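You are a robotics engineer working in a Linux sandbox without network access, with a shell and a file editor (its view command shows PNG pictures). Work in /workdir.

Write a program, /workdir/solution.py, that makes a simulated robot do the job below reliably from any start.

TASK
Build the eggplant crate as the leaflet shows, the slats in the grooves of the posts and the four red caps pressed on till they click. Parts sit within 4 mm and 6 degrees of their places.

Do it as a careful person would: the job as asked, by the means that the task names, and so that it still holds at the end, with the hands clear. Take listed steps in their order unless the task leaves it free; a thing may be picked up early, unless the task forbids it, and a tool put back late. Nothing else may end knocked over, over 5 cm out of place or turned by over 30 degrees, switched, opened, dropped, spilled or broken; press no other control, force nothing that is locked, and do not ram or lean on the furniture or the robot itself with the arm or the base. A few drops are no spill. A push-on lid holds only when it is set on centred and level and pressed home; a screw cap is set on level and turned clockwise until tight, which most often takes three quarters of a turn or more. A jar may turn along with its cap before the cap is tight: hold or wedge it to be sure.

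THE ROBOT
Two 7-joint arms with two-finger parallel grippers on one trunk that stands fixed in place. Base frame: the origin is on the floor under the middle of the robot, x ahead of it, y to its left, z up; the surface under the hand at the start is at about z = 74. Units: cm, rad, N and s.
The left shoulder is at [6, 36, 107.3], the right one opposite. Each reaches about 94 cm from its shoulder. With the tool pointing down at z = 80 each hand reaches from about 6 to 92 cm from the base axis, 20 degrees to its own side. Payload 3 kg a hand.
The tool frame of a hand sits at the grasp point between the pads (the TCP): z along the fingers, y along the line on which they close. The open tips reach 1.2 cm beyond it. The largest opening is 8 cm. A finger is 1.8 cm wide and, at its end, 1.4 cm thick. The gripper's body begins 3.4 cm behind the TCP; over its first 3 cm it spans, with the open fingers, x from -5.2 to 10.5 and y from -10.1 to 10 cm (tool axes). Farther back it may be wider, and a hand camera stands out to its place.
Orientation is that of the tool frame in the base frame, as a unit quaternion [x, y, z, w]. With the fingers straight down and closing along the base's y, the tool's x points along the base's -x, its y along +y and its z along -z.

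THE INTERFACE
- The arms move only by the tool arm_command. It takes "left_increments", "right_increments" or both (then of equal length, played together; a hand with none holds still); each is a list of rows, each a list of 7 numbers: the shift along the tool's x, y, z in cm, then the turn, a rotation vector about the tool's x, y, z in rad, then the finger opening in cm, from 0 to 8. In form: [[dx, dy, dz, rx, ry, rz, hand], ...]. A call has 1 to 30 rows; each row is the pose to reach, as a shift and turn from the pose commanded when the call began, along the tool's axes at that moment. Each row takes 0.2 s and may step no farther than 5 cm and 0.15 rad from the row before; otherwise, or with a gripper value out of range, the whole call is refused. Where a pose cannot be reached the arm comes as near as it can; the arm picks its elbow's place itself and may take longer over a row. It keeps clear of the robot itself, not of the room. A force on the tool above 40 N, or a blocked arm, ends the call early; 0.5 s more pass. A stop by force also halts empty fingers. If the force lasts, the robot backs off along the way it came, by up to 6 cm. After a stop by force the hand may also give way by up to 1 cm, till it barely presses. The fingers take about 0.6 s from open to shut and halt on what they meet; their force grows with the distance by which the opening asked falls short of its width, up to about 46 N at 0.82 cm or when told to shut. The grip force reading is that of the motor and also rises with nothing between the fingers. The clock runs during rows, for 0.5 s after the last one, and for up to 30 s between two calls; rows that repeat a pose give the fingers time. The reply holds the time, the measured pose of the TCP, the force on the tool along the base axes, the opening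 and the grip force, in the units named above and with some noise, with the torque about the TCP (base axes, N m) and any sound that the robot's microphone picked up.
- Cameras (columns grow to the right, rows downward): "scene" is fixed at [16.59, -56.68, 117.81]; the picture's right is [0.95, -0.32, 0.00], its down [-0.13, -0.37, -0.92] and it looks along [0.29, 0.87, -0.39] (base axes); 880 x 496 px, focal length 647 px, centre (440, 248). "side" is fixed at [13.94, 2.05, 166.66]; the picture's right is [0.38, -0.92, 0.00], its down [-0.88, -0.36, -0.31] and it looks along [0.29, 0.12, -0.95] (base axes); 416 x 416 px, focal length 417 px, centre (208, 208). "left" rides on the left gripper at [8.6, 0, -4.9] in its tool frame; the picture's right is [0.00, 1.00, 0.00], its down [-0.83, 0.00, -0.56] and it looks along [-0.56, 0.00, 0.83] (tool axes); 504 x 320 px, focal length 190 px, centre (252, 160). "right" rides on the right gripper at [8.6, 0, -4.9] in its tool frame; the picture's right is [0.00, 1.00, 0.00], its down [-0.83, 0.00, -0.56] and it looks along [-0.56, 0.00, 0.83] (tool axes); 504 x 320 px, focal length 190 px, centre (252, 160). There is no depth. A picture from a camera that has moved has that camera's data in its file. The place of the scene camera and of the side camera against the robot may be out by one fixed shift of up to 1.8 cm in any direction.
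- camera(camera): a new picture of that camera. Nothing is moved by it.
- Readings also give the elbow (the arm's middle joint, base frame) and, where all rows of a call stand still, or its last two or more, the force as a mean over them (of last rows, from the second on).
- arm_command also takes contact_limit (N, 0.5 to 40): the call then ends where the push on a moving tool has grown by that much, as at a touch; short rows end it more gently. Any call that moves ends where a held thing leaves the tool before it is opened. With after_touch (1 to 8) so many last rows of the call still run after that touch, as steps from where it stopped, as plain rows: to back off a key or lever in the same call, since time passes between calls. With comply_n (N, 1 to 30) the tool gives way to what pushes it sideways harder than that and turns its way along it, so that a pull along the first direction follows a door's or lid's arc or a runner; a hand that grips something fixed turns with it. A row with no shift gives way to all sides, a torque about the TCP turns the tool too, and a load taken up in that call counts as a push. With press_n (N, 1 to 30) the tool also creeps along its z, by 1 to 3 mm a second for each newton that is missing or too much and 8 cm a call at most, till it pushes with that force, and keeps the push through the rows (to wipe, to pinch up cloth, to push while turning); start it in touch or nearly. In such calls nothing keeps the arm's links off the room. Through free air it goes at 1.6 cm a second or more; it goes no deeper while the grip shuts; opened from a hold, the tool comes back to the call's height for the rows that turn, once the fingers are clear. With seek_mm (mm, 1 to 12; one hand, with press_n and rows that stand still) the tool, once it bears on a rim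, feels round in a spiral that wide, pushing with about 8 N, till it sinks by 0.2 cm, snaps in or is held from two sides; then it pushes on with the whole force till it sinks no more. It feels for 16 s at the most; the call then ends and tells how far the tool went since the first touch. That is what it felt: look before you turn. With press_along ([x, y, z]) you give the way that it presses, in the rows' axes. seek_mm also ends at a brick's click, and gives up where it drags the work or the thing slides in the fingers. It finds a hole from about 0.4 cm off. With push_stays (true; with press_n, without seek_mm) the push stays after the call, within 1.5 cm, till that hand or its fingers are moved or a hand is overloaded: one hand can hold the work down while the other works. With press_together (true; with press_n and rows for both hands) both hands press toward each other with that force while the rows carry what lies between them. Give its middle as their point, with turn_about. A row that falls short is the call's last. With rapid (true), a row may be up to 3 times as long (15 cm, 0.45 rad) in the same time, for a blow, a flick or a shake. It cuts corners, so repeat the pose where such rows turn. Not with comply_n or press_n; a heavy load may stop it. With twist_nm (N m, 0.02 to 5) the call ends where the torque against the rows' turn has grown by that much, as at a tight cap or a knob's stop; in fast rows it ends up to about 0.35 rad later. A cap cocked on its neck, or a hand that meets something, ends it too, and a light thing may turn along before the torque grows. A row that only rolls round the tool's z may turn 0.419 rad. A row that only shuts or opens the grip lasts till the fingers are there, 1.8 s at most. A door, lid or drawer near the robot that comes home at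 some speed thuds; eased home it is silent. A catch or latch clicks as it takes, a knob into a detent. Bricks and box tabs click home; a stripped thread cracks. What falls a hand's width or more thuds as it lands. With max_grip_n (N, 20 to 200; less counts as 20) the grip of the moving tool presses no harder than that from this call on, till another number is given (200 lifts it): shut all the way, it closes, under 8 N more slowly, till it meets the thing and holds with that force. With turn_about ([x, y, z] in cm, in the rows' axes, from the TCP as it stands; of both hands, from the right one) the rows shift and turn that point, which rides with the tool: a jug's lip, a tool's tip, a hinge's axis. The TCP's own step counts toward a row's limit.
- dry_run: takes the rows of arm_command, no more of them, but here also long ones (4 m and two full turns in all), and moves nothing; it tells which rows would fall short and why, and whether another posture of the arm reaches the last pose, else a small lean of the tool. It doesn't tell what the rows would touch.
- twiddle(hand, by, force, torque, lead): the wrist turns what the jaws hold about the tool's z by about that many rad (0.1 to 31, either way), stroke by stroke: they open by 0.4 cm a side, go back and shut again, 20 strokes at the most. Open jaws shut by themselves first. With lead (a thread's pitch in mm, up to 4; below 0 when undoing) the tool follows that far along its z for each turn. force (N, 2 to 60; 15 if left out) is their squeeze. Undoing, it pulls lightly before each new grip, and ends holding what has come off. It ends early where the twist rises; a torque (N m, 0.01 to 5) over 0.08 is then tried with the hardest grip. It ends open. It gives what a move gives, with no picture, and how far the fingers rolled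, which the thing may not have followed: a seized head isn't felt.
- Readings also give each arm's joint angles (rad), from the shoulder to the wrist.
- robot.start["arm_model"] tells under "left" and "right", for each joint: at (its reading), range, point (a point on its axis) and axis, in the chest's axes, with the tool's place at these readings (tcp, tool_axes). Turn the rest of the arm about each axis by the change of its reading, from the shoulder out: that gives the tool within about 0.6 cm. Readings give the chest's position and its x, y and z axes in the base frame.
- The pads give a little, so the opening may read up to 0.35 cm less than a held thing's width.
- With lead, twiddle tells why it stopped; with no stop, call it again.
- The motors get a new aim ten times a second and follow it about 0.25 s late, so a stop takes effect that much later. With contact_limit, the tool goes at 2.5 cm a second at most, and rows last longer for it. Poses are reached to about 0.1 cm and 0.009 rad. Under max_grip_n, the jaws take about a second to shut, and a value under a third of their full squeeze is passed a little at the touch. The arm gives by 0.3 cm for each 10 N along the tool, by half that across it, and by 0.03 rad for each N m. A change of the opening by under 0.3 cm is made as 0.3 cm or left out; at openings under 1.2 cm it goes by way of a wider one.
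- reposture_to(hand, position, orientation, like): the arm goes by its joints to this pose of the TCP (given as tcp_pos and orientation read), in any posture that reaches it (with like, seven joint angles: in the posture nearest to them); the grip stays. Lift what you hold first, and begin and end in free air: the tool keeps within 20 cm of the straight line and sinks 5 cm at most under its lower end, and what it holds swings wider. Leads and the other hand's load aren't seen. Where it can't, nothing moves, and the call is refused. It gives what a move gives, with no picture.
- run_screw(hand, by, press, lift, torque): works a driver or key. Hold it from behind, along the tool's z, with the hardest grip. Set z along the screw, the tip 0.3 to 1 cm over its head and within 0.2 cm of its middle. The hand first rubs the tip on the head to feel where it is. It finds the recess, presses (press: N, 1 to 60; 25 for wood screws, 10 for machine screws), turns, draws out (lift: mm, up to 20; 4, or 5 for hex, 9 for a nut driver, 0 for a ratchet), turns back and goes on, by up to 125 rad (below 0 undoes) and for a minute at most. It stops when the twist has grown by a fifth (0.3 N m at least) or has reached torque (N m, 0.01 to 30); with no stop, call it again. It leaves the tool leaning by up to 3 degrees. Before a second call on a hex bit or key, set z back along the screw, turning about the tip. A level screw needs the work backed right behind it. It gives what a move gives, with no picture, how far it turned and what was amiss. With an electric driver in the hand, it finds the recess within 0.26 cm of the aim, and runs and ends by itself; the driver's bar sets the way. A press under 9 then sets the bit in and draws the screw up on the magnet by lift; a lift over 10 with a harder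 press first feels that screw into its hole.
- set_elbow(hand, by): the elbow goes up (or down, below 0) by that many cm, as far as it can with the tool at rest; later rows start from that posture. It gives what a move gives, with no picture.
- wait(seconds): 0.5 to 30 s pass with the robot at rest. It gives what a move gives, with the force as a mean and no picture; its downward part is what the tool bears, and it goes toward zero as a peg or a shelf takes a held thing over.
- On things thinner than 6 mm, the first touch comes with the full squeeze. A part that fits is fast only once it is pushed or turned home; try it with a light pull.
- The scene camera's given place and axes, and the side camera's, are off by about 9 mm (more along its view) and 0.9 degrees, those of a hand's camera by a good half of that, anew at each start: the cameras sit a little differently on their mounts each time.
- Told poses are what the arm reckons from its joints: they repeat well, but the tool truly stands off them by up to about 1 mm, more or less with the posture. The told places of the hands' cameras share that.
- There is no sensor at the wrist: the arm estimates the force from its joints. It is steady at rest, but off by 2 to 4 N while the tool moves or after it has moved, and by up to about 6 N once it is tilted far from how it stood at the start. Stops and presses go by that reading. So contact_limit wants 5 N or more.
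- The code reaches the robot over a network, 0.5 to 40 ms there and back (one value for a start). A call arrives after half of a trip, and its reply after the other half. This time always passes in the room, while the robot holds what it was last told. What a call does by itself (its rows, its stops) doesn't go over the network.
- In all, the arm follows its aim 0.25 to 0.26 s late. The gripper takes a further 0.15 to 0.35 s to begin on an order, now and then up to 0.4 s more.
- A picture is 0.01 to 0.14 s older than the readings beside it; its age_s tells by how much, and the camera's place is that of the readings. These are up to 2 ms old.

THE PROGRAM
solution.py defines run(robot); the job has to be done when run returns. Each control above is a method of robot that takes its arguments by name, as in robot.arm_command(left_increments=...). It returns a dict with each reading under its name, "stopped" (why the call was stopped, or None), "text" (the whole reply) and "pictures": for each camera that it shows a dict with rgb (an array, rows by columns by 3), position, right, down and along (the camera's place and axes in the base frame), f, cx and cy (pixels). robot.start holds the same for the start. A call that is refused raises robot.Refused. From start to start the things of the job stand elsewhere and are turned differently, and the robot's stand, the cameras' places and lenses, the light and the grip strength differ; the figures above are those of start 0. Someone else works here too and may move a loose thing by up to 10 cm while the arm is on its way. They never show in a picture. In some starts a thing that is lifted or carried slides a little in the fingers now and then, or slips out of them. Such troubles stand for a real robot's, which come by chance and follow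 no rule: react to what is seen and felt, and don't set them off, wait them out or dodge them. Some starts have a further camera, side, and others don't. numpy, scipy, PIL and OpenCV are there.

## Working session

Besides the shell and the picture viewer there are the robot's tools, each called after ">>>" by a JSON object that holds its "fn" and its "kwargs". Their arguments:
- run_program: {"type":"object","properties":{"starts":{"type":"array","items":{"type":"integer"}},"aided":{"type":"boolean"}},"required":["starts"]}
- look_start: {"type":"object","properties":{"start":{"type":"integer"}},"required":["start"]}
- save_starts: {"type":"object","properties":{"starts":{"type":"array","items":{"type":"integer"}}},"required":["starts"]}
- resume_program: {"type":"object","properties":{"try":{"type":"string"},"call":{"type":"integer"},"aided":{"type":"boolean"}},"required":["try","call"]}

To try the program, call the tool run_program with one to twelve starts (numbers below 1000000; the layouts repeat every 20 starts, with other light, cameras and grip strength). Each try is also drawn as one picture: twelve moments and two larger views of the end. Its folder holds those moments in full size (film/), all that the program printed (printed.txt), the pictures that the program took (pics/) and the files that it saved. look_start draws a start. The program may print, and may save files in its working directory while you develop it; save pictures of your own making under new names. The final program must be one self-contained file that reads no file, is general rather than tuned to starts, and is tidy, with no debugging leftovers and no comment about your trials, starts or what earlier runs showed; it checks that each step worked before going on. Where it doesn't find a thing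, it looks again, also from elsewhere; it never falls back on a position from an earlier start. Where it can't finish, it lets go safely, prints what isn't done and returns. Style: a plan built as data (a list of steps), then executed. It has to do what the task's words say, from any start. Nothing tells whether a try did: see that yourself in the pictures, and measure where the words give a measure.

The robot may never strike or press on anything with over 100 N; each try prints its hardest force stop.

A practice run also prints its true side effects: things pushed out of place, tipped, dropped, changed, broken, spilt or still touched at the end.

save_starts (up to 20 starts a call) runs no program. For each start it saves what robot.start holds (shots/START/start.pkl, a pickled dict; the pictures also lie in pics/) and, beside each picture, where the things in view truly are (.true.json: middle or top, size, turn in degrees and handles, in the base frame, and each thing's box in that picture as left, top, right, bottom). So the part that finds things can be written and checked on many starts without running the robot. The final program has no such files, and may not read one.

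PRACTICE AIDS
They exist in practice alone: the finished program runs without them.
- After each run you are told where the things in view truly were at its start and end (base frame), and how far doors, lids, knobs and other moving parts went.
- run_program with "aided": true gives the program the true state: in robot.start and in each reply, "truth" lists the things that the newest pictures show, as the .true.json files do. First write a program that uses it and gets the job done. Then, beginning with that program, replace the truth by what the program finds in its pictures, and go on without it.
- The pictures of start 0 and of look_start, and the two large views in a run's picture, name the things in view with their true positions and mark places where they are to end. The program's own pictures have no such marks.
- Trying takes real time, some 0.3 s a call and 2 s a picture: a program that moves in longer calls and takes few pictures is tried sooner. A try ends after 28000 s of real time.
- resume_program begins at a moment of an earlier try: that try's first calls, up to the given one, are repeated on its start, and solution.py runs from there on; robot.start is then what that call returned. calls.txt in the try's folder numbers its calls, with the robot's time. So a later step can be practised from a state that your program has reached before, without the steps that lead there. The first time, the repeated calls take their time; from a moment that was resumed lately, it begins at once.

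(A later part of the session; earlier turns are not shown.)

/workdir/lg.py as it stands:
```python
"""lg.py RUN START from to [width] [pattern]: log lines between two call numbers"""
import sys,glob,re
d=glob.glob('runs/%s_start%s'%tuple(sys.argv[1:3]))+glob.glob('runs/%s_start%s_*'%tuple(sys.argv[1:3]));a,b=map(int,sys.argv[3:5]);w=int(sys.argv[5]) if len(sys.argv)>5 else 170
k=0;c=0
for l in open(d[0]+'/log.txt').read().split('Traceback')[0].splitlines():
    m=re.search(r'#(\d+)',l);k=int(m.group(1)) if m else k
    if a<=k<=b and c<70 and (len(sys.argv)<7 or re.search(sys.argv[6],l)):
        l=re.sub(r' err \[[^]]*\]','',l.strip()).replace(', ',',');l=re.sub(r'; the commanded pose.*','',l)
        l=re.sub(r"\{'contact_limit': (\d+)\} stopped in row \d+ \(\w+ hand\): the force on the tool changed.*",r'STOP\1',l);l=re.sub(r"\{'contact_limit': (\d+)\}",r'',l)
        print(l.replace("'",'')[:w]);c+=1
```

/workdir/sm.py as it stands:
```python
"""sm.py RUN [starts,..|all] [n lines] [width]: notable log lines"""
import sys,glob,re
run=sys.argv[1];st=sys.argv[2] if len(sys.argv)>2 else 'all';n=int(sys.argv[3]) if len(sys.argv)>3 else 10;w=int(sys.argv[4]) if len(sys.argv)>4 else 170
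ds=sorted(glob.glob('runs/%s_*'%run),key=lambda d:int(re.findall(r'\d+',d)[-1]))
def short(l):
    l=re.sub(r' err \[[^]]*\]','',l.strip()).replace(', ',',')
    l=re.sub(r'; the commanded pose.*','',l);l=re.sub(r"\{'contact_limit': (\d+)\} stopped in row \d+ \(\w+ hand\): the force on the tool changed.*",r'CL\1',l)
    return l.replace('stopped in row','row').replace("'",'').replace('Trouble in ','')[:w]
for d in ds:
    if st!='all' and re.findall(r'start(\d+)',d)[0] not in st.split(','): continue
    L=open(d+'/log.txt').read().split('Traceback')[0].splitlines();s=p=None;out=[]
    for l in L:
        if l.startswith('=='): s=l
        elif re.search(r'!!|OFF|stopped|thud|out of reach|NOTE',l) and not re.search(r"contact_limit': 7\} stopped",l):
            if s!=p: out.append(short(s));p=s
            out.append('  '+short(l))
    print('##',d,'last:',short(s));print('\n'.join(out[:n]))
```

>>> {"fn": "run_program", "kwargs": {"starts": [18,41,45,46,51,0,2,3,4,12,13,15], "aided": true}}

```text
start 18: the program ran to its end; ended at 1076 s after 550 calls; force stops 1, the hardest at 41 N; side effects: none; picture: runs/020_start18/film.png
truly, at the start (base frame, cm): crate floor middle [66.0, 19.1, 75.6], turned -94.0 degrees; corner post middle [52.6, 29.1, 80.1], turned -96.0 degrees; corner post middle [52.1, 23.7, 80.1], turned -6.0 degrees; corner post middle [51.5, 18.3, 80.1], turned -96.0 degrees; corner post middle [51.0, 13.0, 80.1], turned 174.0 degrees; long slat middle [60.2, 50.7, 77.0], turned -6.0 degrees; short slat middle [50.5, 1.7, 77.0], turned 27.0 degrees; long slat middle [59.9, 47.3, 77.0], turned -6.0 degrees; short slat middle [52.1, -1.3, 77.0], turned 27.0 degrees; long slat middle [59.5, 44.0, 77.0], turned -6.0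 degrees; short slat middle [53.6, -4.4, 77.0], turned 27.0 degrees; long slat middle [59.2, 40.6, 77.0], turned -6.0 degrees; short slat middle [55.1, -7.4, 77.0], turned 27.0 degrees; divider middle [56.6, -10.4, 78.9], turned 27.0 degrees; corner cap middle [46.2, 31.2, 75.2], turned -60.0 degrees; corner cap middle [44.7, 22.6, 75.2], turned -28.0 degrees
truly, at the end (base frame, cm): crate floor middle [66.2, 19.1, 75.6], turned -94.0 degrees; corner post middle [73.0, 28.1, 80.0], turned 176.0 degrees; corner post middle [59.4, 10.0, 80.0], turned -4.0 degrees; corner post middle [60.6, 28.9, 80.0], turned -94.0 degrees; corner post middle [71.8, 9.2, 80.0], turned 86.0 degrees; long slat middle [60.0, 19.4, 82.4], turned -94.0 degrees; short slat middle [65.6, 9.5, 78.0], turned -4.0 degrees; long slat middle [72.4, 18.6, 82.4], turned -94.0 degrees; short slat middle [66.8, 28.5, 78.0], turned -4.0 degrees; long slat middle [60.0, 19.5, 78.0], turned -94.0 degrees; short slat middle [65.6, 9.5, 82.4], turned -4.0 degrees; long slat middle [72.4, 18.6, 78.0], turned -94.0 degrees; short slat middle [66.8, 28.5, 82.4], turned -4.0 degrees; divider middle [66.1, 19.0, 79.9], turned -4.0 degrees; corner cap middle [73.0, 28.1, 85.6], turned -93.0 degrees; corner cap middle [71.8, 9.2, 85.6], turned -94.0 degrees
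Mishap: the short slat slipped out of the fingers
Mishap: the hand has no room to set the cap in
time 1207

start 41: the program ran to its end; ended at 1155 s after 620 calls; force stops 0; side effects: none; picture: runs/020_start41/film.png
truly, at the start (base frame, cm): crate floor middle [51.1, 14.4, 75.6], turned -89.0 degrees; corner post middle [38.2, 23.8, 80.1], turned -96.0 degrees; corner post middle [37.6, 18.4, 80.1], turned -6.0 degrees; corner post middle [37.1, 13.0, 80.1], turned -96.0 degrees; corner post middle [36.5, 7.7, 80.1], turned 174.0 degrees; long slat middle [47.9, 45.3, 77.0], turned 11.0 degrees; short slat middle [46.8, -1.6, 77.0], turned -4.0 degrees; long slat middle [48.5, 41.9, 77.0], turned 11.0 degrees; short slat middle [46.5, -5.0, 77.0], turned -4.0 degrees; long slat middle [49.2, 38.6, 77.0], turned 11.0 degrees; short slat middle [46.3, -8.3, 77.0], turned -4.0 degrees; long slat middle [49.8, 35.3, 77.0], turned 11.0 degrees; short slat middle [46.0, -11.7, 77.0], turned -4.0 degrees; divider middle [45.8, -15.1, 78.9], turned -4.0 degrees; corner cap middle [33.7, 32.8, 74.8], turned 101.0 degrees; corner cap middle [29.5, 19.9, 75.2], turned -40.0 degrees
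truly, at the end (base frame, cm): crate floor middle [51.1, 14.3, 75.6], turned -88.0 degrees; corner post middle [44.7, 23.6, 80.0], turned -89.0 degrees; corner post middle [57.6, 5.0, 80.0], turned 92.0 degrees; corner post middle [45.2, 4.6, 80.0], turned 2.0 degrees; corner post middle [57.1, 24.0, 80.0], turned -178.0 degrees; long slat middle [44.9, 14.1, 82.4], turned -88.0 degrees; short slat middle [51.5, 4.8, 78.0], turned 1.0 degrees; long slat middle [57.3, 14.5, 82.4], turned -88.0 degrees; short slat middle [50.8, 23.8, 78.0], turned 2.0 degrees; long slat middle [44.9, 14.1, 78.0], turned -88.0 degrees; short slat middle [50.9, 23.8, 82.4], turned -178.0 degrees; long slat middle [57.3, 14.4, 78.0], turned -88.0 degrees; short slat middle [51.4, 4.8, 82.4], turned -178.0 degrees; divider middle [51.1, 14.3, 79.9], turned 1.0 degrees; corner cap middle [44.7, 23.6, 85.6], turned 93.0 degrees; corner cap middle [45.2, 4.6, 85.6], turned 2.0 degrees
Mishap: the long slat slipped out of the fingers
Mishap: the left hand stopped on its way
time 1246

start 45: the program ran to its end; ended at 1154 s after 616 calls; force stops 0; side effects: none; picture: runs/020_start45/film.png
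truly, at the start (base frame, cm): crate floor middle [53.1, 20.0, 75.6], turned -88.0 degrees; corner post middle [40.2, 28.4, 80.1], turned -90.0 degrees; corner post middle [40.2, 23.0, 80.1], turned 0.0 degrees; corner post middle [40.3, 17.6, 80.1], turned -90.0 degrees; corner post middle [40.3, 12.2, 80.1], turned -180.0 degrees; long slat middle [51.1, 50.0, 77.0], turned 8.0 degrees; short slat middle [54.3, 4.7, 77.0], turned 1.0 degrees; long slat middle [51.6, 46.6, 77.0], turned 8.0 degrees; short slat middle [54.4, 1.3, 77.0], turned 1.0 degrees; long slat middle [52.0, 43.2, 77.0], turned 8.0 degrees; short slat middle [54.4, -2.1, 77.0], turned 1.0 degrees; long slat middle [52.5, 39.9, 77.0], turned 8.0 degrees; short slat middle [54.5, -5.5, 77.0], turned 1.0 degrees; divider middle [54.5, -8.9, 78.9], turned 1.0 degrees; corner cap middle [32.7, 22.6, 75.2], turned 94.0 degrees; corner cap middle [38.2, 48.7, 74.8], turned -164.0 degrees
truly, at the end (base frame, cm): crate floor middle [52.9, 19.9, 75.6], turned -88.0 degrees; corner post middle [59.4, 10.6, 80.0], turned 92.0 degrees; corner post middle [47.0, 10.2, 80.0], turned 2.0 degrees; corner post middle [46.4, 29.1, 80.0], turned -88.0 degrees; corner post middle [58.8, 29.5, 80.0], turned -178.0 degrees; long slat middle [59.1, 20.1, 82.4], turned -88.0 degrees; short slat middle [52.6, 29.4, 78.0], turned 2.0 degrees; long slat middle [46.7, 19.6, 78.0], turned -88.0 degrees; short slat middle [53.2, 10.4, 78.0], turned 2.0 degrees; long slat middle [59.1, 20.0, 78.0], turned -88.0 degrees; short slat middle [53.2, 10.3, 82.4], turned -178.0 degrees; long slat middle [46.7, 19.6, 82.4], turned -88.0 degrees; short slat middle [52.5, 29.4, 82.4], turned -178.0 degrees; divider middle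 [52.8, 19.8, 79.9], turned 2.0 degrees; corner cap middle [58.8, 29.5, 85.6], turned 91.0 degrees; corner cap middle [38.2, 48.7, 74.8], turned -164.0 degrees
Mishap: the post slipped out of the fingers
Mishap: the left hand has no free way
Mishap: the left hand has no free way
Mishap: the left hand has no free way
Mishap: the left hand has no free way
Mishap: the left elbow cannot swing round
Mishap: the left elbow cannot swing round
Mishap: the left hand stopped on its way
Mishap: the left hand stopped on its way
Mishap: the left hand has no free way
Not done: cap
time 1231

start 46: the program ran to its end; ended at 2206 s after 1101 calls; force stops 0; side effects: none; picture: runs/020_start46/film.png
truly, at the start (base frame, cm): crate floor middle [53.4, 14.6, 75.6], turned -84.0 degrees; corner post middle [38.0, 23.9, 80.1], turned -93.0 degrees; corner post middle [37.7, 18.5, 80.1], turned -3.0 degrees; corner post middle [37.5, 13.1, 80.1], turned -93.0 degrees; corner post middle [37.2, 7.7, 80.1], turned 177.0 degrees; long slat middle [50.8, 44.9, 77.0], turned -8.0 degrees; short slat middle [48.3, -4.7, 77.0], turned 25.0 degrees; long slat middle [50.3, 41.5, 77.0], turned -8.0 degrees; short slat middle [49.7, -7.7, 77.0], turned 25.0 degrees; long slat middle [49.9, 38.2, 77.0], turned -8.0 degrees; short slat middle [51.2, -10.8, 77.0], turned 25.0 degrees; long slat middle [49.4, 34.8, 77.0], turned -8.0 degrees; short slat middle [52.6, -13.9, 77.0], turned 25.0 degrees; divider middle [54.1, -17.0, 78.9], turned 25.0 degrees; corner cap middle [33.6, 36.0, 74.8], turned 34.0 degrees; corner cap middle [29.1, 14.7, 75.1], turned -6.0 degrees
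truly, at the end (base frame, cm): crate floor middle [53.3, 14.6, 75.6], turned -83.0 degrees; corner post middle [48.2, 4.5, 80.0], turned 6.0 degrees; corner post middle [58.4, 24.8, 80.0], turned -174.0 degrees; corner post middle [46.1, 23.4, 80.0], turned -84.0 degrees; corner post middle [37.2, 7.7, 80.1], turned 177.0 degrees; long slat middle [50.8, 44.9, 77.0], turned -8.0 degrees; short slat middle [48.3, -4.7, 77.0], turned 25.0 degrees; long slat middle [50.3, 41.5, 77.0], turned -8.0 degrees; short slat middle [49.7, -7.7, 77.0], turned 25.0 degrees; long slat middle [49.9, 38.2, 77.0], turned -8.0 degrees; short slat middle [51.2, -10.8, 77.0], turned 25.0 degrees; long slat middle [49.4, 34.8, 77.0], turned -8.0 degrees; short slat middle [52.6, -13.9, 77.0], turned 25.0 degrees; divider middle [54.1, -17.0, 78.9], turned 25.0 degrees; corner cap middle [33.6, 36.0, 74.8], turned 34.0 degrees; corner cap middle [29.1, 14.7, 75.1], turned -6.0 degrees
Mishap: the post slipped out of the fingers
Mishap: no post can be brought to its place
Mishap: no post can be brought to its place
Mishap: no post can be brought to its place
Mishap: no post can be brought to its place
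Mishap: no post can be brought to its place
Mishap: no post can be brought to its place
Mishap: no post can be brought to its place
Mishap: no post can be brought to its place
Mishap: no post can be brought to its place
Not done: post, long slat, long slat, short slat, short slat, long slat, long slat, short slat, short slat, divider, cap, cap, cap, cap
time 1883

start 51: the program ran to its end; ended at 1258 s after 672 calls; force stops 0; side effects: none; picture: runs/020_start51/film.png
truly, at the start (base frame, cm): crate floor middle [68.2, 20.1, 75.6], turned -98.0 degrees; corner post middle [54.2, 27.0, 80.1], turned -88.0 degrees; corner post middle [54.4, 21.6, 80.1], turned 2.0 degrees; corner post middle [54.6, 16.2, 80.1], turned -88.0 degrees; corner post middle [54.7, 10.8, 80.1], turned -178.0 degrees; long slat middle [64.9, 48.3, 77.0], turned 20.0 degrees; short slat middle [66.6, 0.9, 77.0], turned 20.0 degrees; long slat middle [66.0, 45.1, 77.0], turned 20.0 degrees; short slat middle [67.7, -2.3, 77.0], turned 20.0 degrees; long slat middle [67.2, 41.9, 77.0], turned 20.0 degrees; short slat middle [68.9, -5.4, 77.0], turned 20.0 degrees; long slat middle [68.3, 38.7, 77.0], turned 20.0 degrees; short slat middle [70.1, -8.6, 77.0], turned 20.0 degrees; divider middle [71.3, -11.8, 78.9], turned 20.0 degrees; corner cap middle [49.8, -5.4, 74.8], turned 35.0 degrees; corner cap middle [50.1, 33.8, 74.8], turned 18.0 degrees
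truly, at the end (base frame, cm): crate floor middle [68.1, 19.8, 75.6], turned -98.0 degrees; corner post middle [63.2, 30.1, 80.0], turned -98.0 degrees; corner post middle [72.9, 9.6, 80.0], turned 82.0 degrees; corner post middle [60.6, 11.3, 80.0], turned -8.0 degrees; corner post middle [75.6, 28.4, 80.0], turned 172.0 degrees; long slat middle [61.9, 20.6, 82.4], turned -98.0 degrees; short slat middle [66.7, 10.4, 78.0], turned -8.0 degrees; long slat middle [74.2, 18.9, 78.0], turned -98.0 degrees; short slat middle [69.4, 29.2, 78.0], turned -8.0 degrees; long slat middle [74.2, 18.9, 82.4], turned 82.0 degrees; short slat middle [66.8, 10.4, 82.4], turned 172.0 degrees; long slat middle [61.9, 20.6, 78.0], turned -98.0 degrees; short slat middle [78.6, 14.9, 74.3], turned 85.0 degrees; divider middle [75.6, -10.3, 78.9], turned 20.0 degrees; corner cap middle [49.8, -5.4, 74.8], turned 35.0 degrees; corner cap middle [50.1, 33.8, 74.8], turned 18.0 degrees
Mishap: the short slat slipped out of the fingers
Mishap: no short slat can be brought to its place
Mishap: no short slat can be brought to its place
Mishap: no short slat can be brought to its place
Mishap: no short slat can be brought to its place
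Mishap: no short slat can be brought to its place
Mishap: no short slat can be brought to its place
Mishap: no short slat can be brought to its place
Mishap: no short slat can be brought to its place
Mishap: no short slat can be brought to its place
Not done: short slat, divider, cap, cap, cap, cap
time 1205

start 0: the program ran to its end; ended at 881 s after 461 calls; force stops 0; side effects: none; picture: runs/020_start0/film.png
truly, at the start (base frame, cm): crate floor middle [54.3, 16.8, 75.6], turned -86.0 degrees; corner post middle [36.4, 22.7, 80.1], turned -92.0 degrees; corner post middle [36.2, 17.3, 80.1], turned -2.0 degrees; corner post middle [36.1, 11.9, 80.1], turned -92.0 degrees; corner post middle [35.9, 6.5, 80.1], turned 178.0 degrees; long slat middle [45.6, 43.6, 77.0], turned -13.0 degrees; short slat middle [39.7, -1.2, 77.0], turned -5.0 degrees; long slat middle [44.8, 40.3, 77.0], turned -13.0 degrees; short slat middle [39.4, -4.6, 77.0], turned -5.0 degrees; long slat middle [44.0, 36.9, 77.0], turned -13.0 degrees; short slat middle [39.1, -7.9, 77.0], turned -5.0 degrees; long slat middle [43.2, 33.6, 77.0], turned -13.0 degrees; short slat middle [38.8, -11.3, 77.0], turned -5.0 degrees; divider middle [38.5, -14.7, 78.9], turned -5.0 degrees; corner cap middle [29.8, 19.1, 75.2], turned -141.0 degrees; corner cap middle [29.7, 34.9, 74.8], turned -82.0 degrees
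truly, at the end (base frame, cm): crate floor middle [54.4, 16.9, 75.6], turned -86.0 degrees; corner post middle [47.6, 26.0, 80.0], turned -86.0 degrees; corner post middle [48.8, 7.0, 80.0], turned 4.0 degrees; corner post middle [60.0, 26.8, 80.0], turned -176.0 degrees; corner post middle [61.2, 7.8, 80.0], turned 94.0 degrees; long slat middle [48.2, 16.5, 82.4], turned -86.0 degrees; short slat middle [55.0, 7.5, 78.0], turned 3.0 degrees; long slat middle [60.5, 17.4, 82.4], turned -86.0 degrees; short slat middle [53.7, 26.4, 78.0], turned 4.0 degrees; long slat middle [48.2, 16.5, 78.0], turned -86.0 degrees; short slat middle [55.0, 7.4, 82.4], turned 4.0 degrees; long slat middle [60.5, 17.2, 78.0], turned -86.0 degrees; short slat middle [53.8, 26.4, 82.4], turned 4.0 degrees; divider middle [54.4, 16.9, 79.9], turned 4.0 degrees; corner cap middle [61.2, 7.8, 85.6], turned -176.0 degrees; corner cap middle [48.8, 7.0, 85.6], turned -87.0 degrees
Mishap: the fingers met something beside the cap
time 1056

start 2: the program ran to its end; ended at 1021 s after 518 calls; force stops 0; side effects: none; picture: runs/020_start2/film.png
truly, at the start (base frame, cm): crate floor middle [56.0, 22.1, 75.6], turned -88.0 degrees; corner post middle [41.9, 29.2, 80.1], turned -91.0 degrees; corner post middle [41.8, 23.8, 80.1], turned -1.0 degrees; corner post middle [41.7, 18.4, 80.1], turned -91.0 degrees; corner post middle [41.7, 13.0, 80.1], turned 179.0 degrees; long slat middle [53.7, 50.9, 77.0], turned -4.0 degrees; short slat middle [49.1, 6.7, 77.0], turned 4.0 degrees; long slat middle [53.5, 47.5, 77.0], turned -4.0 degrees; short slat middle [49.3, 3.3, 77.0], turned 4.0 degrees; long slat middle [53.3, 44.1, 77.0], turned -4.0 degrees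; short slat middle [49.6, -0.1, 77.0], turned 4.0 degrees; long slat middle [53.1, 40.7, 77.0], turned -4.0 degrees; short slat middle [49.8, -3.5, 77.0], turned 4.0 degrees; divider middle [50.0, -6.9, 78.9], turned 4.0 degrees; corner cap middle [34.3, 7.7, 74.8], turned -97.0 degrees; corner cap middle [36.2, 2.4, 74.8], turned 95.0 degrees
truly, at the end (base frame, cm): crate floor middle [56.0, 22.2, 75.6], turned -88.0 degrees; corner post middle [49.5, 31.5, 80.0], turned -88.0 degrees; corner post middle [62.6, 12.9, 80.0], turned 92.0 degrees; corner post middle [50.1, 12.5, 80.0], turned 2.0 degrees; corner post middle [61.9, 31.9, 80.0], turned -178.0 degrees; long slat middle [49.8, 22.0, 82.4], turned -88.0 degrees; short slat middle [56.3, 12.6, 82.4], turned -178.0 degrees; long slat middle [62.2, 22.3, 82.4], turned -88.0 degrees; short slat middle [55.8, 31.6, 82.4], turned -178.0 degrees; long slat middle [49.8, 22.0, 78.0], turned -88.0 degrees; short slat middle [56.4, 12.6, 78.0], turned 2.0 degrees; long slat middle [62.2, 22.3, 78.0], turned -88.0 degrees; short slat middle [55.8, 31.6, 78.0], turned 2.0 degrees; divider middle [56.0, 22.2, 79.9], turned 2.0 degrees; corner cap middle [61.9, 31.9, 85.6], turned -89.0 degrees; corner cap middle [50.1, 12.5, 85.6], turned 92.0 degrees
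Mishap: the short slat slipped out of the fingers
time 1240

start 3: the program ran to its end; ended at 1242 s after 583 calls; force stops 0; side effects: cr post1 on the floor; cr cap3 on the floor; picture: runs/020_start3/film.png
truly, at the start (base frame, cm): crate floor middle [58.2, 21.5, 75.6], turned -87.0 degrees; corner post middle [42.0, 29.8, 80.1], turned -79.0 degrees; corner post middle [43.0, 24.5, 80.1], turned 11.0 degrees; corner post middle [44.0, 19.2, 80.1], turned -79.0 degrees; corner post middle [44.9, 13.9, 80.1], turned -169.0 degrees; long slat middle [49.4, 50.7, 77.0], turned 23.0 degrees; short slat middle [49.4, 4.4, 77.0], turned 9.0 degrees; long slat middle [50.7, 47.6, 77.0], turned 23.0 degrees; short slat middle [50.0, 1.1, 77.0], turned 9.0 degrees; long slat middle [52.1, 44.5, 77.0], turned 23.0 degrees; short slat middle [50.5, -2.3, 77.0], turned 9.0 degrees; long slat middle [53.4, 41.4, 77.0], turned 23.0 degrees; short slat middle [51.1, -5.7, 77.0], turned 9.0 degrees; divider middle [51.6, -9.0, 78.9], turned 9.0 degrees; corner cap middle [36.3, 39.9, 74.8], turned 145.0 degrees; corner cap middle [39.1, -2.5, 74.8], turned -55.0 degrees
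truly, at the end (base frame, cm): crate floor middle [45.3, 23.3, 76.6], turned -75.0 degrees; corner post middle [54.0, 15.9, 80.7], turned 105.0 degrees; corner post middle [30.0, 14.5, 1.2], turned -145.0 degrees; corner post middle [37.5, 31.6, 81.4], turned -75.0 degrees; corner post middle [49.2, 34.3, 80.1], turned -165.0 degrees; long slat middle [48.9, 52.4, 77.0], turned 13.0 degrees; short slat middle [49.4, 4.4, 77.0], turned 9.0 degrees; long slat middle [49.7, 49.1, 77.0], turned 13.0 degrees; short slat middle [50.0, 1.1, 77.0], turned 9.0 degrees; long slat middle [50.5, 45.8, 77.0], turned 13.0 degrees; short slat middle [50.5, -2.3, 77.0], turned 9.0 degrees; long slat middle [37.1, 21.3, 78.6], turned -93.0 degrees; short slat middle [51.1, -5.7, 77.0], turned 9.0 degrees; divider middle [51.6, -9.0, 78.9], turned 9.0 degrees; corner cap middle [36.3, 39.9, 74.8], turned 145.0 degrees; corner cap middle [39.1, -2.5, 74.8], turned -55.0 degrees
Mishap: the long slat slipped out of the fingers
Mishap: the post rack is not where it was
Mishap: the post rack is not where it was
Mishap: the post rack is not where it was
Mishap: the post rack is not where it was
Mishap: the post does not sit right
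Mishap: the long slat is not where it was
Mishap: the left hand stopped on its way
Mishap: the left hand stopped on its way
Mishap: the left hand stopped on its way
Not done: post, post, post, post, long slat, long slat, short slat, short slat, long slat, long slat, short slat, short slat, divider, cap, cap, cap, cap
time 2221

start 4: the program ran to its end; ended at 1059 s after 519 calls; force stops 0; side effects: none; picture: runs/020_start4/film.png
truly, at the start (base frame, cm): crate floor middle [51.0, 14.3, 75.6], turned -92.0 degrees; corner post middle [36.9, 22.4, 80.1], turned -88.0 degrees; corner post middle [37.1, 17.0, 80.1], turned 2.0 degrees; corner post middle [37.2, 11.6, 80.1], turned -88.0 degrees; corner post middle [37.4, 6.2, 80.1], turned -178.0 degrees; long slat middle [53.8, 41.7, 77.0], turned -16.0 degrees; short slat middle [54.2, -4.8, 77.0], turned -6.0 degrees; long slat middle [52.8, 38.5, 77.0], turned -16.0 degrees; short slat middle [53.8, -8.2, 77.0], turned -6.0 degrees; long slat middle [51.9, 35.2, 77.0], turned -16.0 degrees; short slat middle [53.5, -11.6, 77.0], turned -6.0 degrees; long slat middle [50.9, 31.9, 77.0], turned -16.0 degrees; short slat middle [53.1, -14.9, 77.0], turned -6.0 degrees; divider middle [52.7, -18.3, 78.9], turned -6.0 degrees; corner cap middle [36.4, 43.7, 74.8], turned 88.0 degrees; corner cap middle [37.1, 36.9, 74.8], turned -112.0 degrees
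truly, at the end (base frame, cm): crate floor middle [50.6, 20.1, 75.6], turned -79.0 degrees; corner post middle [42.8, 28.2, 80.0], turned -79.0 degrees; corner post middle [46.3, 9.6, 80.0], turned 11.0 degrees; corner post middle [55.0, 30.6, 80.0], turned -169.0 degrees; corner post middle [58.5, 11.8, 80.0], turned 101.0 degrees; long slat middle [56.7, 21.3, 78.0], turned -79.0 degrees; short slat middle [52.4, 10.7, 78.0], turned -170.0 degrees; long slat middle [44.5, 18.9, 82.4], turned -79.0 degrees; short slat middle [48.8, 29.4, 78.0], turned 11.0 degrees; long slat middle [56.7, 21.2, 82.4], turned -79.0 degrees; short slat middle [52.4, 10.7, 82.4], turned 10.0 degrees; long slat middle [44.5, 18.9, 78.0], turned -79.0 degrees; short slat middle [48.8, 29.4, 82.4], turned 11.0 degrees; divider middle [50.6, 20.1, 79.9], turned 10.0 degrees; corner cap middle [42.8, 28.2, 85.6], turned 101.0 degrees; corner cap middle [55.0, 30.6, 85.6], turned -169.0 degrees
Mishap: the long slat slipped out of the fingers
Mishap: the floor is not where it was
time 1313

start 12: the program ran to its end; ended at 851 s after 428 calls; force stops 0; side effects: none; picture: runs/020_start12/film.png
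truly, at the start (base frame, cm): crate floor middle [51.0, 17.0, 75.6], turned -89.0 degrees; corner post middle [36.5, 24.3, 80.1], turned -85.0 degrees; corner post middle [36.9, 18.9, 80.1], turned 5.0 degrees; corner post middle [37.4, 13.5, 80.1], turned -85.0 degrees; corner post middle [37.8, 8.1, 80.1], turned -175.0 degrees; long slat middle [46.3, 45.4, 77.0], turned -21.0 degrees; short slat middle [46.2, -4.9, 77.0], turned 27.0 degrees; long slat middle [45.0, 42.3, 77.0], turned -21.0 degrees; short slat middle [47.7, -8.0, 77.0], turned 27.0 degrees; long slat middle [43.8, 39.1, 77.0], turned -21.0 degrees; short slat middle [49.3, -11.0, 77.0], turned 27.0 degrees; long slat middle [42.5, 35.9, 77.0], turned -21.0 degrees; short slat middle [50.9, -14.0, 77.0], turned 27.0 degrees; divider middle [52.4, -17.0, 78.9], turned 27.0 degrees; corner cap middle [28.9, 34.8, 74.8], turned 59.0 degrees; corner cap middle [31.4, 18.4, 75.2], turned -85.0 degrees
truly, at the end (base frame, cm): crate floor middle [51.2, 17.2, 75.6], turned -89.0 degrees; corner post middle [44.9, 26.6, 80.0], turned -89.0 degrees; corner post middle [57.6, 7.8, 80.0], turned 91.0 degrees; corner post middle [45.2, 7.5, 80.0], turned 1.0 degrees; corner post middle [57.3, 26.8, 80.0], turned -179.0 degrees; long slat middle [45.0, 17.0, 82.4], turned -89.0 degrees; short slat middle [51.4, 7.7, 78.0], turned 1.0 degrees; long slat middle [57.4, 17.4, 78.0], turned -89.0 degrees; short slat middle [51.1, 26.7, 78.0], turned 1.0 degrees; long slat middle [57.4, 17.3, 82.4], turned -89.0 degrees; short slat middle [51.4, 7.7, 82.4], turned 1.0 degrees; long slat middle [45.0, 17.0, 78.0], turned -89.0 degrees; short slat middle [51.1, 26.7, 82.4], turned 1.0 degrees; divider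 middle [51.2, 17.2, 79.9], turned 1.0 degrees; corner cap middle [57.3, 26.8, 85.6], turned 91.0 degrees; corner cap middle [45.2, 7.5, 85.6], turned -89.0 degrees
Mishap: the short slat slipped out of the fingers
time 1060

start 13: the program ran to its end; ended at 1241 s after 614 calls; force stops 0; side effects: none; picture: runs/020_start13/film.png
truly, at the start (base frame, cm): crate floor middle [65.4, 25.3, 75.6], turned -91.0 degrees; corner post middle [52.5, 35.2, 80.1], turned -94.0 degrees; corner post middle [52.1, 29.8, 80.1], turned -4.0 degrees; corner post middle [51.7, 24.4, 80.1], turned -94.0 degrees; corner post middle [51.3, 19.0, 80.1], turned 176.0 degrees; long slat middle [59.5, 51.8, 77.0], turned 0.0 degrees; short slat middle [55.0, 6.8, 77.0], turned 3.0 degrees; long slat middle [59.5, 48.4, 77.0], turned 0.0 degrees; short slat middle [55.1, 3.4, 77.0], turned 3.0 degrees; long slat middle [59.5, 45.0, 77.0], turned 0.0 degrees; short slat middle [55.3, 0.0, 77.0], turned 3.0 degrees; long slat middle [59.5, 41.6, 77.0], turned 0.0 degrees; short slat middle [55.5, -3.4, 77.0], turned 3.0 degrees; divider middle [55.7, -6.8, 78.9], turned 3.0 degrees; corner cap middle [56.3, 57.9, 74.8], turned -57.0 degrees; corner cap middle [50.3, 12.2, 74.8], turned 102.0 degrees
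truly, at the end (base frame, cm): crate floor middle [64.9, 24.6, 75.6], turned -89.0 degrees; corner post middle [58.6, 34.0, 80.0], turned -89.0 degrees; corner post middle [58.9, 14.9, 80.0], turned 0.0 degrees; corner post middle [71.0, 34.1, 80.0], turned -178.0 degrees; corner post middle [71.3, 15.1, 80.0], turned 91.0 degrees; long slat middle [58.8, 24.4, 78.0], turned -89.0 degrees; short slat middle [65.2, 15.0, 78.0], turned 1.0 degrees; long slat middle [71.1, 24.6, 78.0], turned 91.0 degrees; short slat middle [64.9, 34.0, 78.0], turned 1.0 degrees; long slat middle [58.8, 24.4, 82.4], turned -89.0 degrees; short slat middle [65.2, 15.0, 82.4], turned 1.0 degrees; long slat middle [71.1, 24.6, 82.4], turned -89.0 degrees; short slat middle [64.9, 34.0, 82.4], turned 1.0 degrees; divider middle [65.0, 24.6, 79.9], turned 1.0 degrees; corner cap middle [58.6, 34.0, 85.6], turned 92.0 degrees; corner cap middle [71.0, 34.1, 85.6], turned 92.0 degrees
Mishap: the long slat slipped out of the fingers
Mishap: the hand has no room to set the long slat in
Mishap: the long slat slipped out of the fingers
Mishap: the long slat is not where it was
solution.py:1016: UserWarning: Gimbal lock detected. Setting third angle to zero since it is not possible to uniquely determine all angles.
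  return self.move(line(self.aim, goal, step), **options)
solution.py:1044: UserWarning: Gimbal lock detected. Setting third angle to zero since it is not possible to uniquely determine all angles.
  self.move([self.aim] * 3, opening)
time 1397

start 15: the program ran to its end; ended at 946 s after 478 calls; force stops 0; side effects: none; picture: runs/020_start15/film.png
truly, at the start (base frame, cm): crate floor middle [62.0, 24.8, 75.6], turned -86.0 degrees; corner post middle [46.5, 33.8, 80.1], turned -90.0 degrees; corner post middle [46.5, 28.4, 80.1], turned 0.0 degrees; corner post middle [46.5, 23.0, 80.1], turned -90.0 degrees; corner post middle [46.5, 17.6, 80.1], turned -180.0 degrees; long slat middle [56.0, 51.5, 77.0], turned 1.0 degrees; short slat middle [55.9, 4.7, 77.0], turned -3.0 degrees; long slat middle [56.1, 48.1, 77.0], turned 1.0 degrees; short slat middle [55.7, 1.3, 77.0], turned -3.0 degrees; long slat middle [56.1, 44.7, 77.0], turned 1.0 degrees; short slat middle [55.5, -2.1, 77.0], turned -3.0 degrees; long slat middle [56.2, 41.3, 77.0], turned 1.0 degrees; short slat middle [55.3, -5.5, 77.0], turned -3.0 degrees; divider middle [55.1, -8.9, 78.9], turned -3.0 degrees; corner cap middle [41.3, 47.7, 74.8], turned -45.0 degrees; corner cap middle [54.7, 58.2, 74.8], turned 5.0 degrees
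truly, at the end (base frame, cm): crate floor middle [62.2, 24.7, 75.6], turned -86.0 degrees; corner post middle [55.4, 33.8, 80.0], turned -86.0 degrees; corner post middle [56.7, 14.8, 80.0], turned 3.0 degrees; corner post middle [67.8, 34.6, 80.0], turned -176.0 degrees; corner post middle [69.1, 15.6, 80.0], turned 94.0 degrees; long slat middle [68.4, 25.0, 78.0], turned -86.0 degrees; short slat middle [61.6, 34.1, 82.4], turned 4.0 degrees; long slat middle [56.0, 24.2, 78.0], turned -86.0 degrees; short slat middle [62.9, 15.2, 82.4], turned 3.0 degrees; long slat middle [68.4, 25.0, 82.4], turned -86.0 degrees; short slat middle [61.5, 34.2, 78.0], turned 4.0 degrees; long slat middle [56.0, 24.2, 82.4], turned -86.0 degrees; short slat middle [62.8, 15.2, 78.0], turned 4.0 degrees; divider middle [62.2, 24.7, 79.9], turned 4.0 degrees; corner cap middle [67.8, 34.6, 85.6], turned -86.0 degrees; corner cap middle [55.4, 33.8, 85.6], turned 4.0 degrees
Mishap: the short slat slipped out of the fingers
time 1180
```

```bash
cd /workdir; python sm.py 020 18,41,45,0 22 190 2>&1 | head -90
```

```text
## runs/020_start0 last: == clear_hands #457 t 1052
== fit_part (post,1,1) #109 t 328
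  #124 l (47.56 25.89 84.23|3.7 10.2 -0.1) w 2.41 F [0.02,-0.05,3.47] ey 34 CL9
== fit_part (cap,-1,-1) #333 t 825
  #338 l (30.73 10.49 77.44|-22.8 19.9 0.1) w 4.6 F [0.7,0.1,0.9] ey 27 CL8
  !! fit_part the fingers met something beside the cap
== take_stock #338 t 833
  NOTE stock: missing [] astray []
## runs/020_start18 last: == clear_hands #547 t 1203
== fit_part (post,1,1) #108 t 312
  #125 l (60.42 28.84 85.71|-3.5 5.4 -0.2) w 2.39 F [0.7,1.7,2.1] ey 34 CL9
  #126 l (60.41 29.17 84.29|-3.4 5.0 -0.2) w 2.39 F [0.11,1.55,8.57] ey 34 {press_n: 12,seek_mm: 3,press_along: [-0.09389528511789957,0.0028225035606583037,0.9955780777549686]} the left tool w
== fit_part (short slat,-1,0) #170 t 437
  NOTE drop short slat 0.02
  !! fit_part the short slat slipped out of the fingers
== take_stock #179 t 449
  truth #183 OFF short slat [50.6,1.7,77.0] d[-1.5,3.1,-0.0] tilt 0
  NOTE stock: missing [] astray []
== fit_part (cap,-1,-1) #390 t 904
  #407 l (71.80 9.21 86.60|-93.7 10.1 0.1) w 3.02 F [-2.6,3.3,3.8] ey 26 {contact_limit: 35} heard: snap | row 18 (left hand): the force on the tool passed its limit at 41 N (the readings are 
== fit_part (cap,1,1) #453 t 1047
  !! fit_part the hand has no room to set the cap in
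== take_stock #485 t 1109
  NOTE stock: missing [] astray []
== take_stock #509 t 1136
  NOTE stock: missing [] astray []
## runs/020_start41 last: == clear_hands #618 t 1243
== fit_part (post,1,1) #105 t 302
  #120 l (44.59 23.66 84.26|1.5 9.9 0.1) w 2.4 F [0.4,-0.58,3.01] ey 33 CL9
== slide long rack  #230 t 556
  NOTE drop long slat 0.01
  !! fit_part the long slat slipped out of the fingers
== take_stock #248 t 581
  truth #252 OFF long slat [47.7,41.0,77.0] d[1.0,1.3,-3.8] tilt 0
  NOTE stock: missing [] astray [(cap,[29.4,19.9,75.1],12)]
== fit_part (short slat,1,1) #361 t 803
  #376 l (40.23 15.35 92.03|-99.9 2.0 1.4) w 0.69 F [0.4,0.0,0.1] ey 43  the left forearm leant on something,up to 43 N | row 17 (left hand): the arm was blocked (forearm on something outside)
  !! fit_part the left hand stopped on its way
== recover #376 t 829
  #377 l (40.20 15.35 92.76|-99.9 2.0 1.4) w 0.69 F [0.7,0.2,-0.9] ey 43  the left forearm leant on something,up to 17 N | row 3 (left hand): the arm was blocked (forearm on something outside)
  #388 l (43.32 -11.98 78.32|177.1 16.3 0.0) w 0.69 F [0.36,-0.25,1.88] ey 10 CL9
== take_stock #392 t 854
  NOTE stock: missing [] astray [(cap,[29.4,19.8,75.1],12)]
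== fit_part (cap,-1,-1) #498 t 1009
  NOTE   choose 1.9 table w3.1   cap (29.53 19.82 74.38|-129.1 7.5 9.8) at [29,20,76,-38,18,11] put [30,-9,76,-30,15,26] open 4.4 3.4s
== take_stock #514 t 1036
  NOTE stock: missing [] astray []
== fit_part (cap,1,-1) #577 t 1149
  #595 l (57.01 23.84 87.15|-88.5 7.1 0.1) w 3.03 F [0.6,-0.8,-0.6] ey 34 CL9
## runs/020_start45 last: == clear_hands #612 t 1229
== fit_part (post,-1,-1) #45 t 213
  NOTE drop post 0.49
  !! fit_part the post slipped out of the fingers
== take_stock #53 t 227
  truth #57 OFF corner post [47.9,23.3,77.0] d[7.8,0.4,-3.1] tilt 90
  NOTE stock: missing [] astray [(cap,[31.3,14.0,75.1],11),(post,[47.8,23.2,77.1],90)]
== fit_part (post,-1,-1) #108 t 299
  NOTE   choose 8.1 rack w2.4   post (43.65 23.33 77.10|-91.2 -0.8 -90.0) at [49,23,79,179,0,10] put [39,18,81,-180,1,-80] open 3.7 2.1s
  !! fit_part the left hand has no free way
== recover #114 t 309
  !! recover the left hand has no free way
== recover #115 t 311
  !! recover the left hand has no free way
== recover #116 t 313
  !! recover the left hand has no free way
== recover #117 t 317
  #128 l (38.45 17.52 80.95|-179.8 80.2 -0.2) w 2.31 F [-3.09,-3.64,7.4] ey 12 CL9
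== take_stock #132 t 336
  !! take_stock the left elbow cannot swing round
  !! recover the left elbow cannot swing round
== take_stock #135 t 350
  !! take_stock the left elbow cannot swing round
```

```bash
cd /workdir && python lg.py 020 18 116 130 330 | cut -c1-330; python lg.py 020 18 398 409 300;  python lg.py 020 18 462 472 200; python lg.py 020 41 368 378 260
```

```text
#117 l (60.44 28.85 86.95|-3.6 4.7 0.1) w 2.39 F [0.38,1.31,1.07] ey 34
#118 r (42.02 -42.00 105.98|49.9 -10.1 -0.1) w 8.0 F [-1.62,0.13,-1.49] ey -51
#121 r (57.45 12.83 91.92|80.0 -35.0 0.4) w 8.0 F [0.05,-1.47,1.04] ey -19
truth #122 LOAD d[0.0,0.02,0.07] tilt 0/0.3
fit #122 floor 4 v1 (66.01 19.00 74.08|86.5 0.0 -0.0) d [-0.02 -0.02 0.01|0.0 0.0 0.1] sup 0.82 1572
fit #123 floor 4 v1 (66.01 19.00 74.08|86.5 0.0 -0.0) d [-0.00 0.00 -0.00|0.0 -0.0 -0.0] sup 0.93 1478 lens [-0.12 0.59 -0.18|-0.0 -0.1 -0.1]
best post (60.46 28.77 78.63|-93.6 -0.0 0.5) d [0.00 0.03 0.05|0.2 -0.0 0.0] 0.93
#124 l (60.46 28.93 86.00|-3.7 5.2 0.2) w 2.39 F [0.1,1.58,2.3] ey 34
#125 l (60.42 28.84 85.71|-3.5 5.4 -0.2) w 2.39 F [0.7,1.7,2.1] ey 34 STOP9
#126 l (60.41 29.17 84.29|-3.4 5.0 -0.2) w 2.39 F [0.11,1.55,8.57] ey 34 {press_n: 12,seek_mm: 3,press_along: [-0.09389528511789957,0.0028225035606583037,0.9955780777549686]} the left tool went since the first touch: [-0.02,0.33,-1.42] | stopped in row 3 (left hand): it sank and bears again,or is held from two sides
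#127 l (60.41 29.17 84.29|-3.3 5.2 -0.2) w 3.59 F [1.24,0.76,2.05] ey 34
#128 l (60.44 29.12 90.24|-3.3 5.2 -0.2) w 3.59 F [0.7,2.53,0.07] ey 35
fit #129 floor 4 v1 (65.93 19.17 74.08|86.4 0.0 -0.0) d [0.16 0.09 0.01|0.0 -0.0 -0.1] sup 0.90 1891
fit #130 floor 4 v1 (65.93 19.17 74.08|86.4 0.0 -0.0) d [-0.00 0.00 -0.00|0.0 -0.0 -0.0] sup 0.93 1484 lens [-0.06 0.61 -0.14|0.0 -0.2 -0.1]
best post (60.34 29.11 75.93|-93.3 0.0 -0.0) d [-0.07 -0.00 0.05|-0.0 0.0 0.3] 0.87
best post (60.35 29.08 75.88|-93.7 -0.1 -0.0) d [-0.04 0.01 0.00|-0.1 -0.1 -0.1] 0.88
== fit_part (long slat,-1,0) #130 t 355
choose 2.7 (long slat,-1,0) w0.7   long slat (59.15 40.62 74.83|-5.8 -0.0 0.9) at [55,41,78,-6,2,10] put [72,23,79,-94,10,-1] open 1.9 1.2s
#398 l (71.49 9.14 88.51|-94.5 14.7 0.2) w 3.02 F [-1.54,0.62,-0.13] ey 25
#400 r (61.85 -7.35 97.91|60.2 -35.0 0.3) w 8.0 F [-0.54,-1.94,0.43] ey -23
truth #401 LOAD d[-0.08,-0.06,0.09] tilt 1/0.4
fit #401 floor 14 v1 (65.93 19.12 74.13|86.2 0.1 -0.2) d [0.02 -0.01 0.01|0.0 0.0 -0.0] sup 0.83 3041
fit #402 floor 14 v1 (65.93 19.12 74.13|86.2 0.1 -0.2) d [-0.00 0.00 -0.00|-0.0 -0.0 -0.0] sup 0.93 1081 lens [-0.05 0.72 -0.18|0.1 -0.2 0.0]
fit #402 post 1 v2 (71.48 9.19 75.97|86.2 0.1 -0.2) d [-0.01 0.01 -0.00|0.0 0.0 0.5] sup 0.87 290
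best cap (71.45 8.97 86.80|-94.6 -0.3 0.2) d [0.07 -0.00 -0.03|0.0 0.0 -0.0] 0.55
best cap (71.47 9.10 86.85|-94.7 4.7 0.2) d [-0.06 0.01 0.01|0.0 5.0 -0.1] 0.70
best cap (71.48 9.10 86.84|-94.7 4.6 0.2) d [-0.12 0.01 0.04|0.0 4.9 -0.2] 0.70
#403 l (71.44 9.36 87.55|-93.2 10.3 0.1) w 3.02 F [-0.89,0.6,0.45] ey 26
#404 l (71.49 9.32 86.85|-93.9 10.0 0.2) w 3.02 F [-0.92,2.26,6.14] ey 26 
#405 l (71.68 9.28 86.72|-93.7 10.2 0.4) w 3.02 F [-4.58,5.06,27.0] ey 26 {press_n: 30,press_along: [-0.1718011348550366,-0.00330607564487201,0.9851261035656053]}
#406 l (71.68 9.27 86.72|-93.7 10.2 0.4) w 3.02 F [-4.87,5.53,29.89] ey 26
#407 l (71.80 9.21 86.60|-93.7 10.1 0.1) w 3.02 F [-2.6,3.3,3.8] ey 26  heard: snap | stopped in row 18 (left hand): the force on the tool passed its limit at 41 N (the readings are from after the stop)
#408 l (71.85 9.20 86.50|-93.7 10.1 0.1) w 4.24 F [-1.21,1.5,1.37] ey 26
#409 l (71.84 9.16 92.45|-93.7 10.1 0.1) w 4.24 F [1.25,0.94,0.87] ey 26
#463 l (60.44 29.06 88.32|-93.7 4.9 0.3) w 3.06 F [-1.73,0.33,0.36] ey 35
#465 r (65.83 13.65 96.97|110.2 -35.2 0.2) w 8.0 F [0.63,-1.53,0.62] ey -20
fit #466 floor 17 v1 (66.21 19.03 74.11|86.7 0.1 -0.2) d [0.05 -0.05 0.01|0.0 -0.0 -0.1] sup 0.80 1775
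fit #467 floor 17 v1 (66.21 19.03 74.11|86.7 0.1 -0.2) d [-0.00 0.00 -0.00|0.0 -0.0 -0.0] sup 0.87 1883 lens [-0.08 0.62 -0.15|0.0 0.0 -0.1]
fit #467 post 1 v2 (60.56 28.90 75.88|-93.8 -0.1 0.2) d [0.03 -0.01 0.00|0.0 0.1 -0.6] sup 0.85 366
best cap (60.44 28.98 86.90|-3.7 -0.3 -0.4) d [-0.01 0.07 0.10|0.0 0.0 -0.0] 0.55
best cap (60.47 29.18 87.04|-3.8 -0.3 1.6) d [0.02 0.26 0.24|2.0 0.0 -0.1] 0.85
best cap (60.48 29.20 87.06|-3.9 -0.3 1.6) d [0.03 0.22 0.16|2.0 -0.0 -0.1] 0.84
!! Trouble in fit_part the hand has no room to set the cap in
== recover #467 t 1074
#468 l (60.43 29.07 91.29|-93.7 4.9 0.3) w 3.06 F [0.33,1.42,-1.84] ey 35
#469 r (41.93 -42.01 105.99|50.3 -10.1 -0.1) w 8.0 F [1.15,-1.9,-1.18] ey -41
#471 l (44.46 5.99 76.92|-59.9 3.1 0.2) w 3.06 F [-0.16,0.92,0.74] ey 25
#472 r (41.94 -42.00 106.00|50.2 -10.1 0.1) w 8.0 F [0.16,-0.57,-0.71] ey -41
#368 l (43.73 -8.58 83.29|174.5 14.6 -5.1) w 2.25 F [0.8,-0.57,0.43] ey 15
fit #369 short rack 3 v1 (46.13 -8.65 73.96|-3.7 0.0 -0.1) d [-0.07 -0.19 -0.00|-0.0 0.0 0.5] sup 0.88 1862
best short slat (46.09 -8.66 74.77|-3.7 0.2 -0.2) d [-0.03 -0.01 0.00|-0.1 -0.0 0.1] 0.80
#370 l (43.68 -8.78 78.29|175.1 14.6 -5.1) w 2.25 F [0.43,-0.93,-0.01] ey 13 
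#371 l (43.68 -8.78 78.29|175.1 14.6 -5.1) w 0.69 F [0.37,-0.93,0.16] ey 13
#372 l (43.72 -8.79 80.78|175.1 14.6 -5.1) w 0.69 F [0.01,-0.78,-0.97] ey 14
#373 l (43.68 -8.79 81.67|175.1 14.6 -5.1) w 0.69 F [-0.13,0.17,-0.44] ey 14
#376 l (40.23 15.35 92.03|-99.9 2.0 1.4) w 0.69 F [0.4,0.0,0.1] ey 43  the left forearm leant on something,up to 43 N | stopped in row 17 (left hand): the arm was blocked (forearm on something outside)
!! Trouble in fit_part the left hand stopped on its way
== recover #376 t 829
#377 l (40.20 15.35 92.76|-99.9 2.0 1.4) w 0.69 F [0.7,0.2,-0.9] ey 43  the left forearm leant on something,up to 17 N | stopped in row 3 (left hand): the arm was blocked (forearm on something outside)
```

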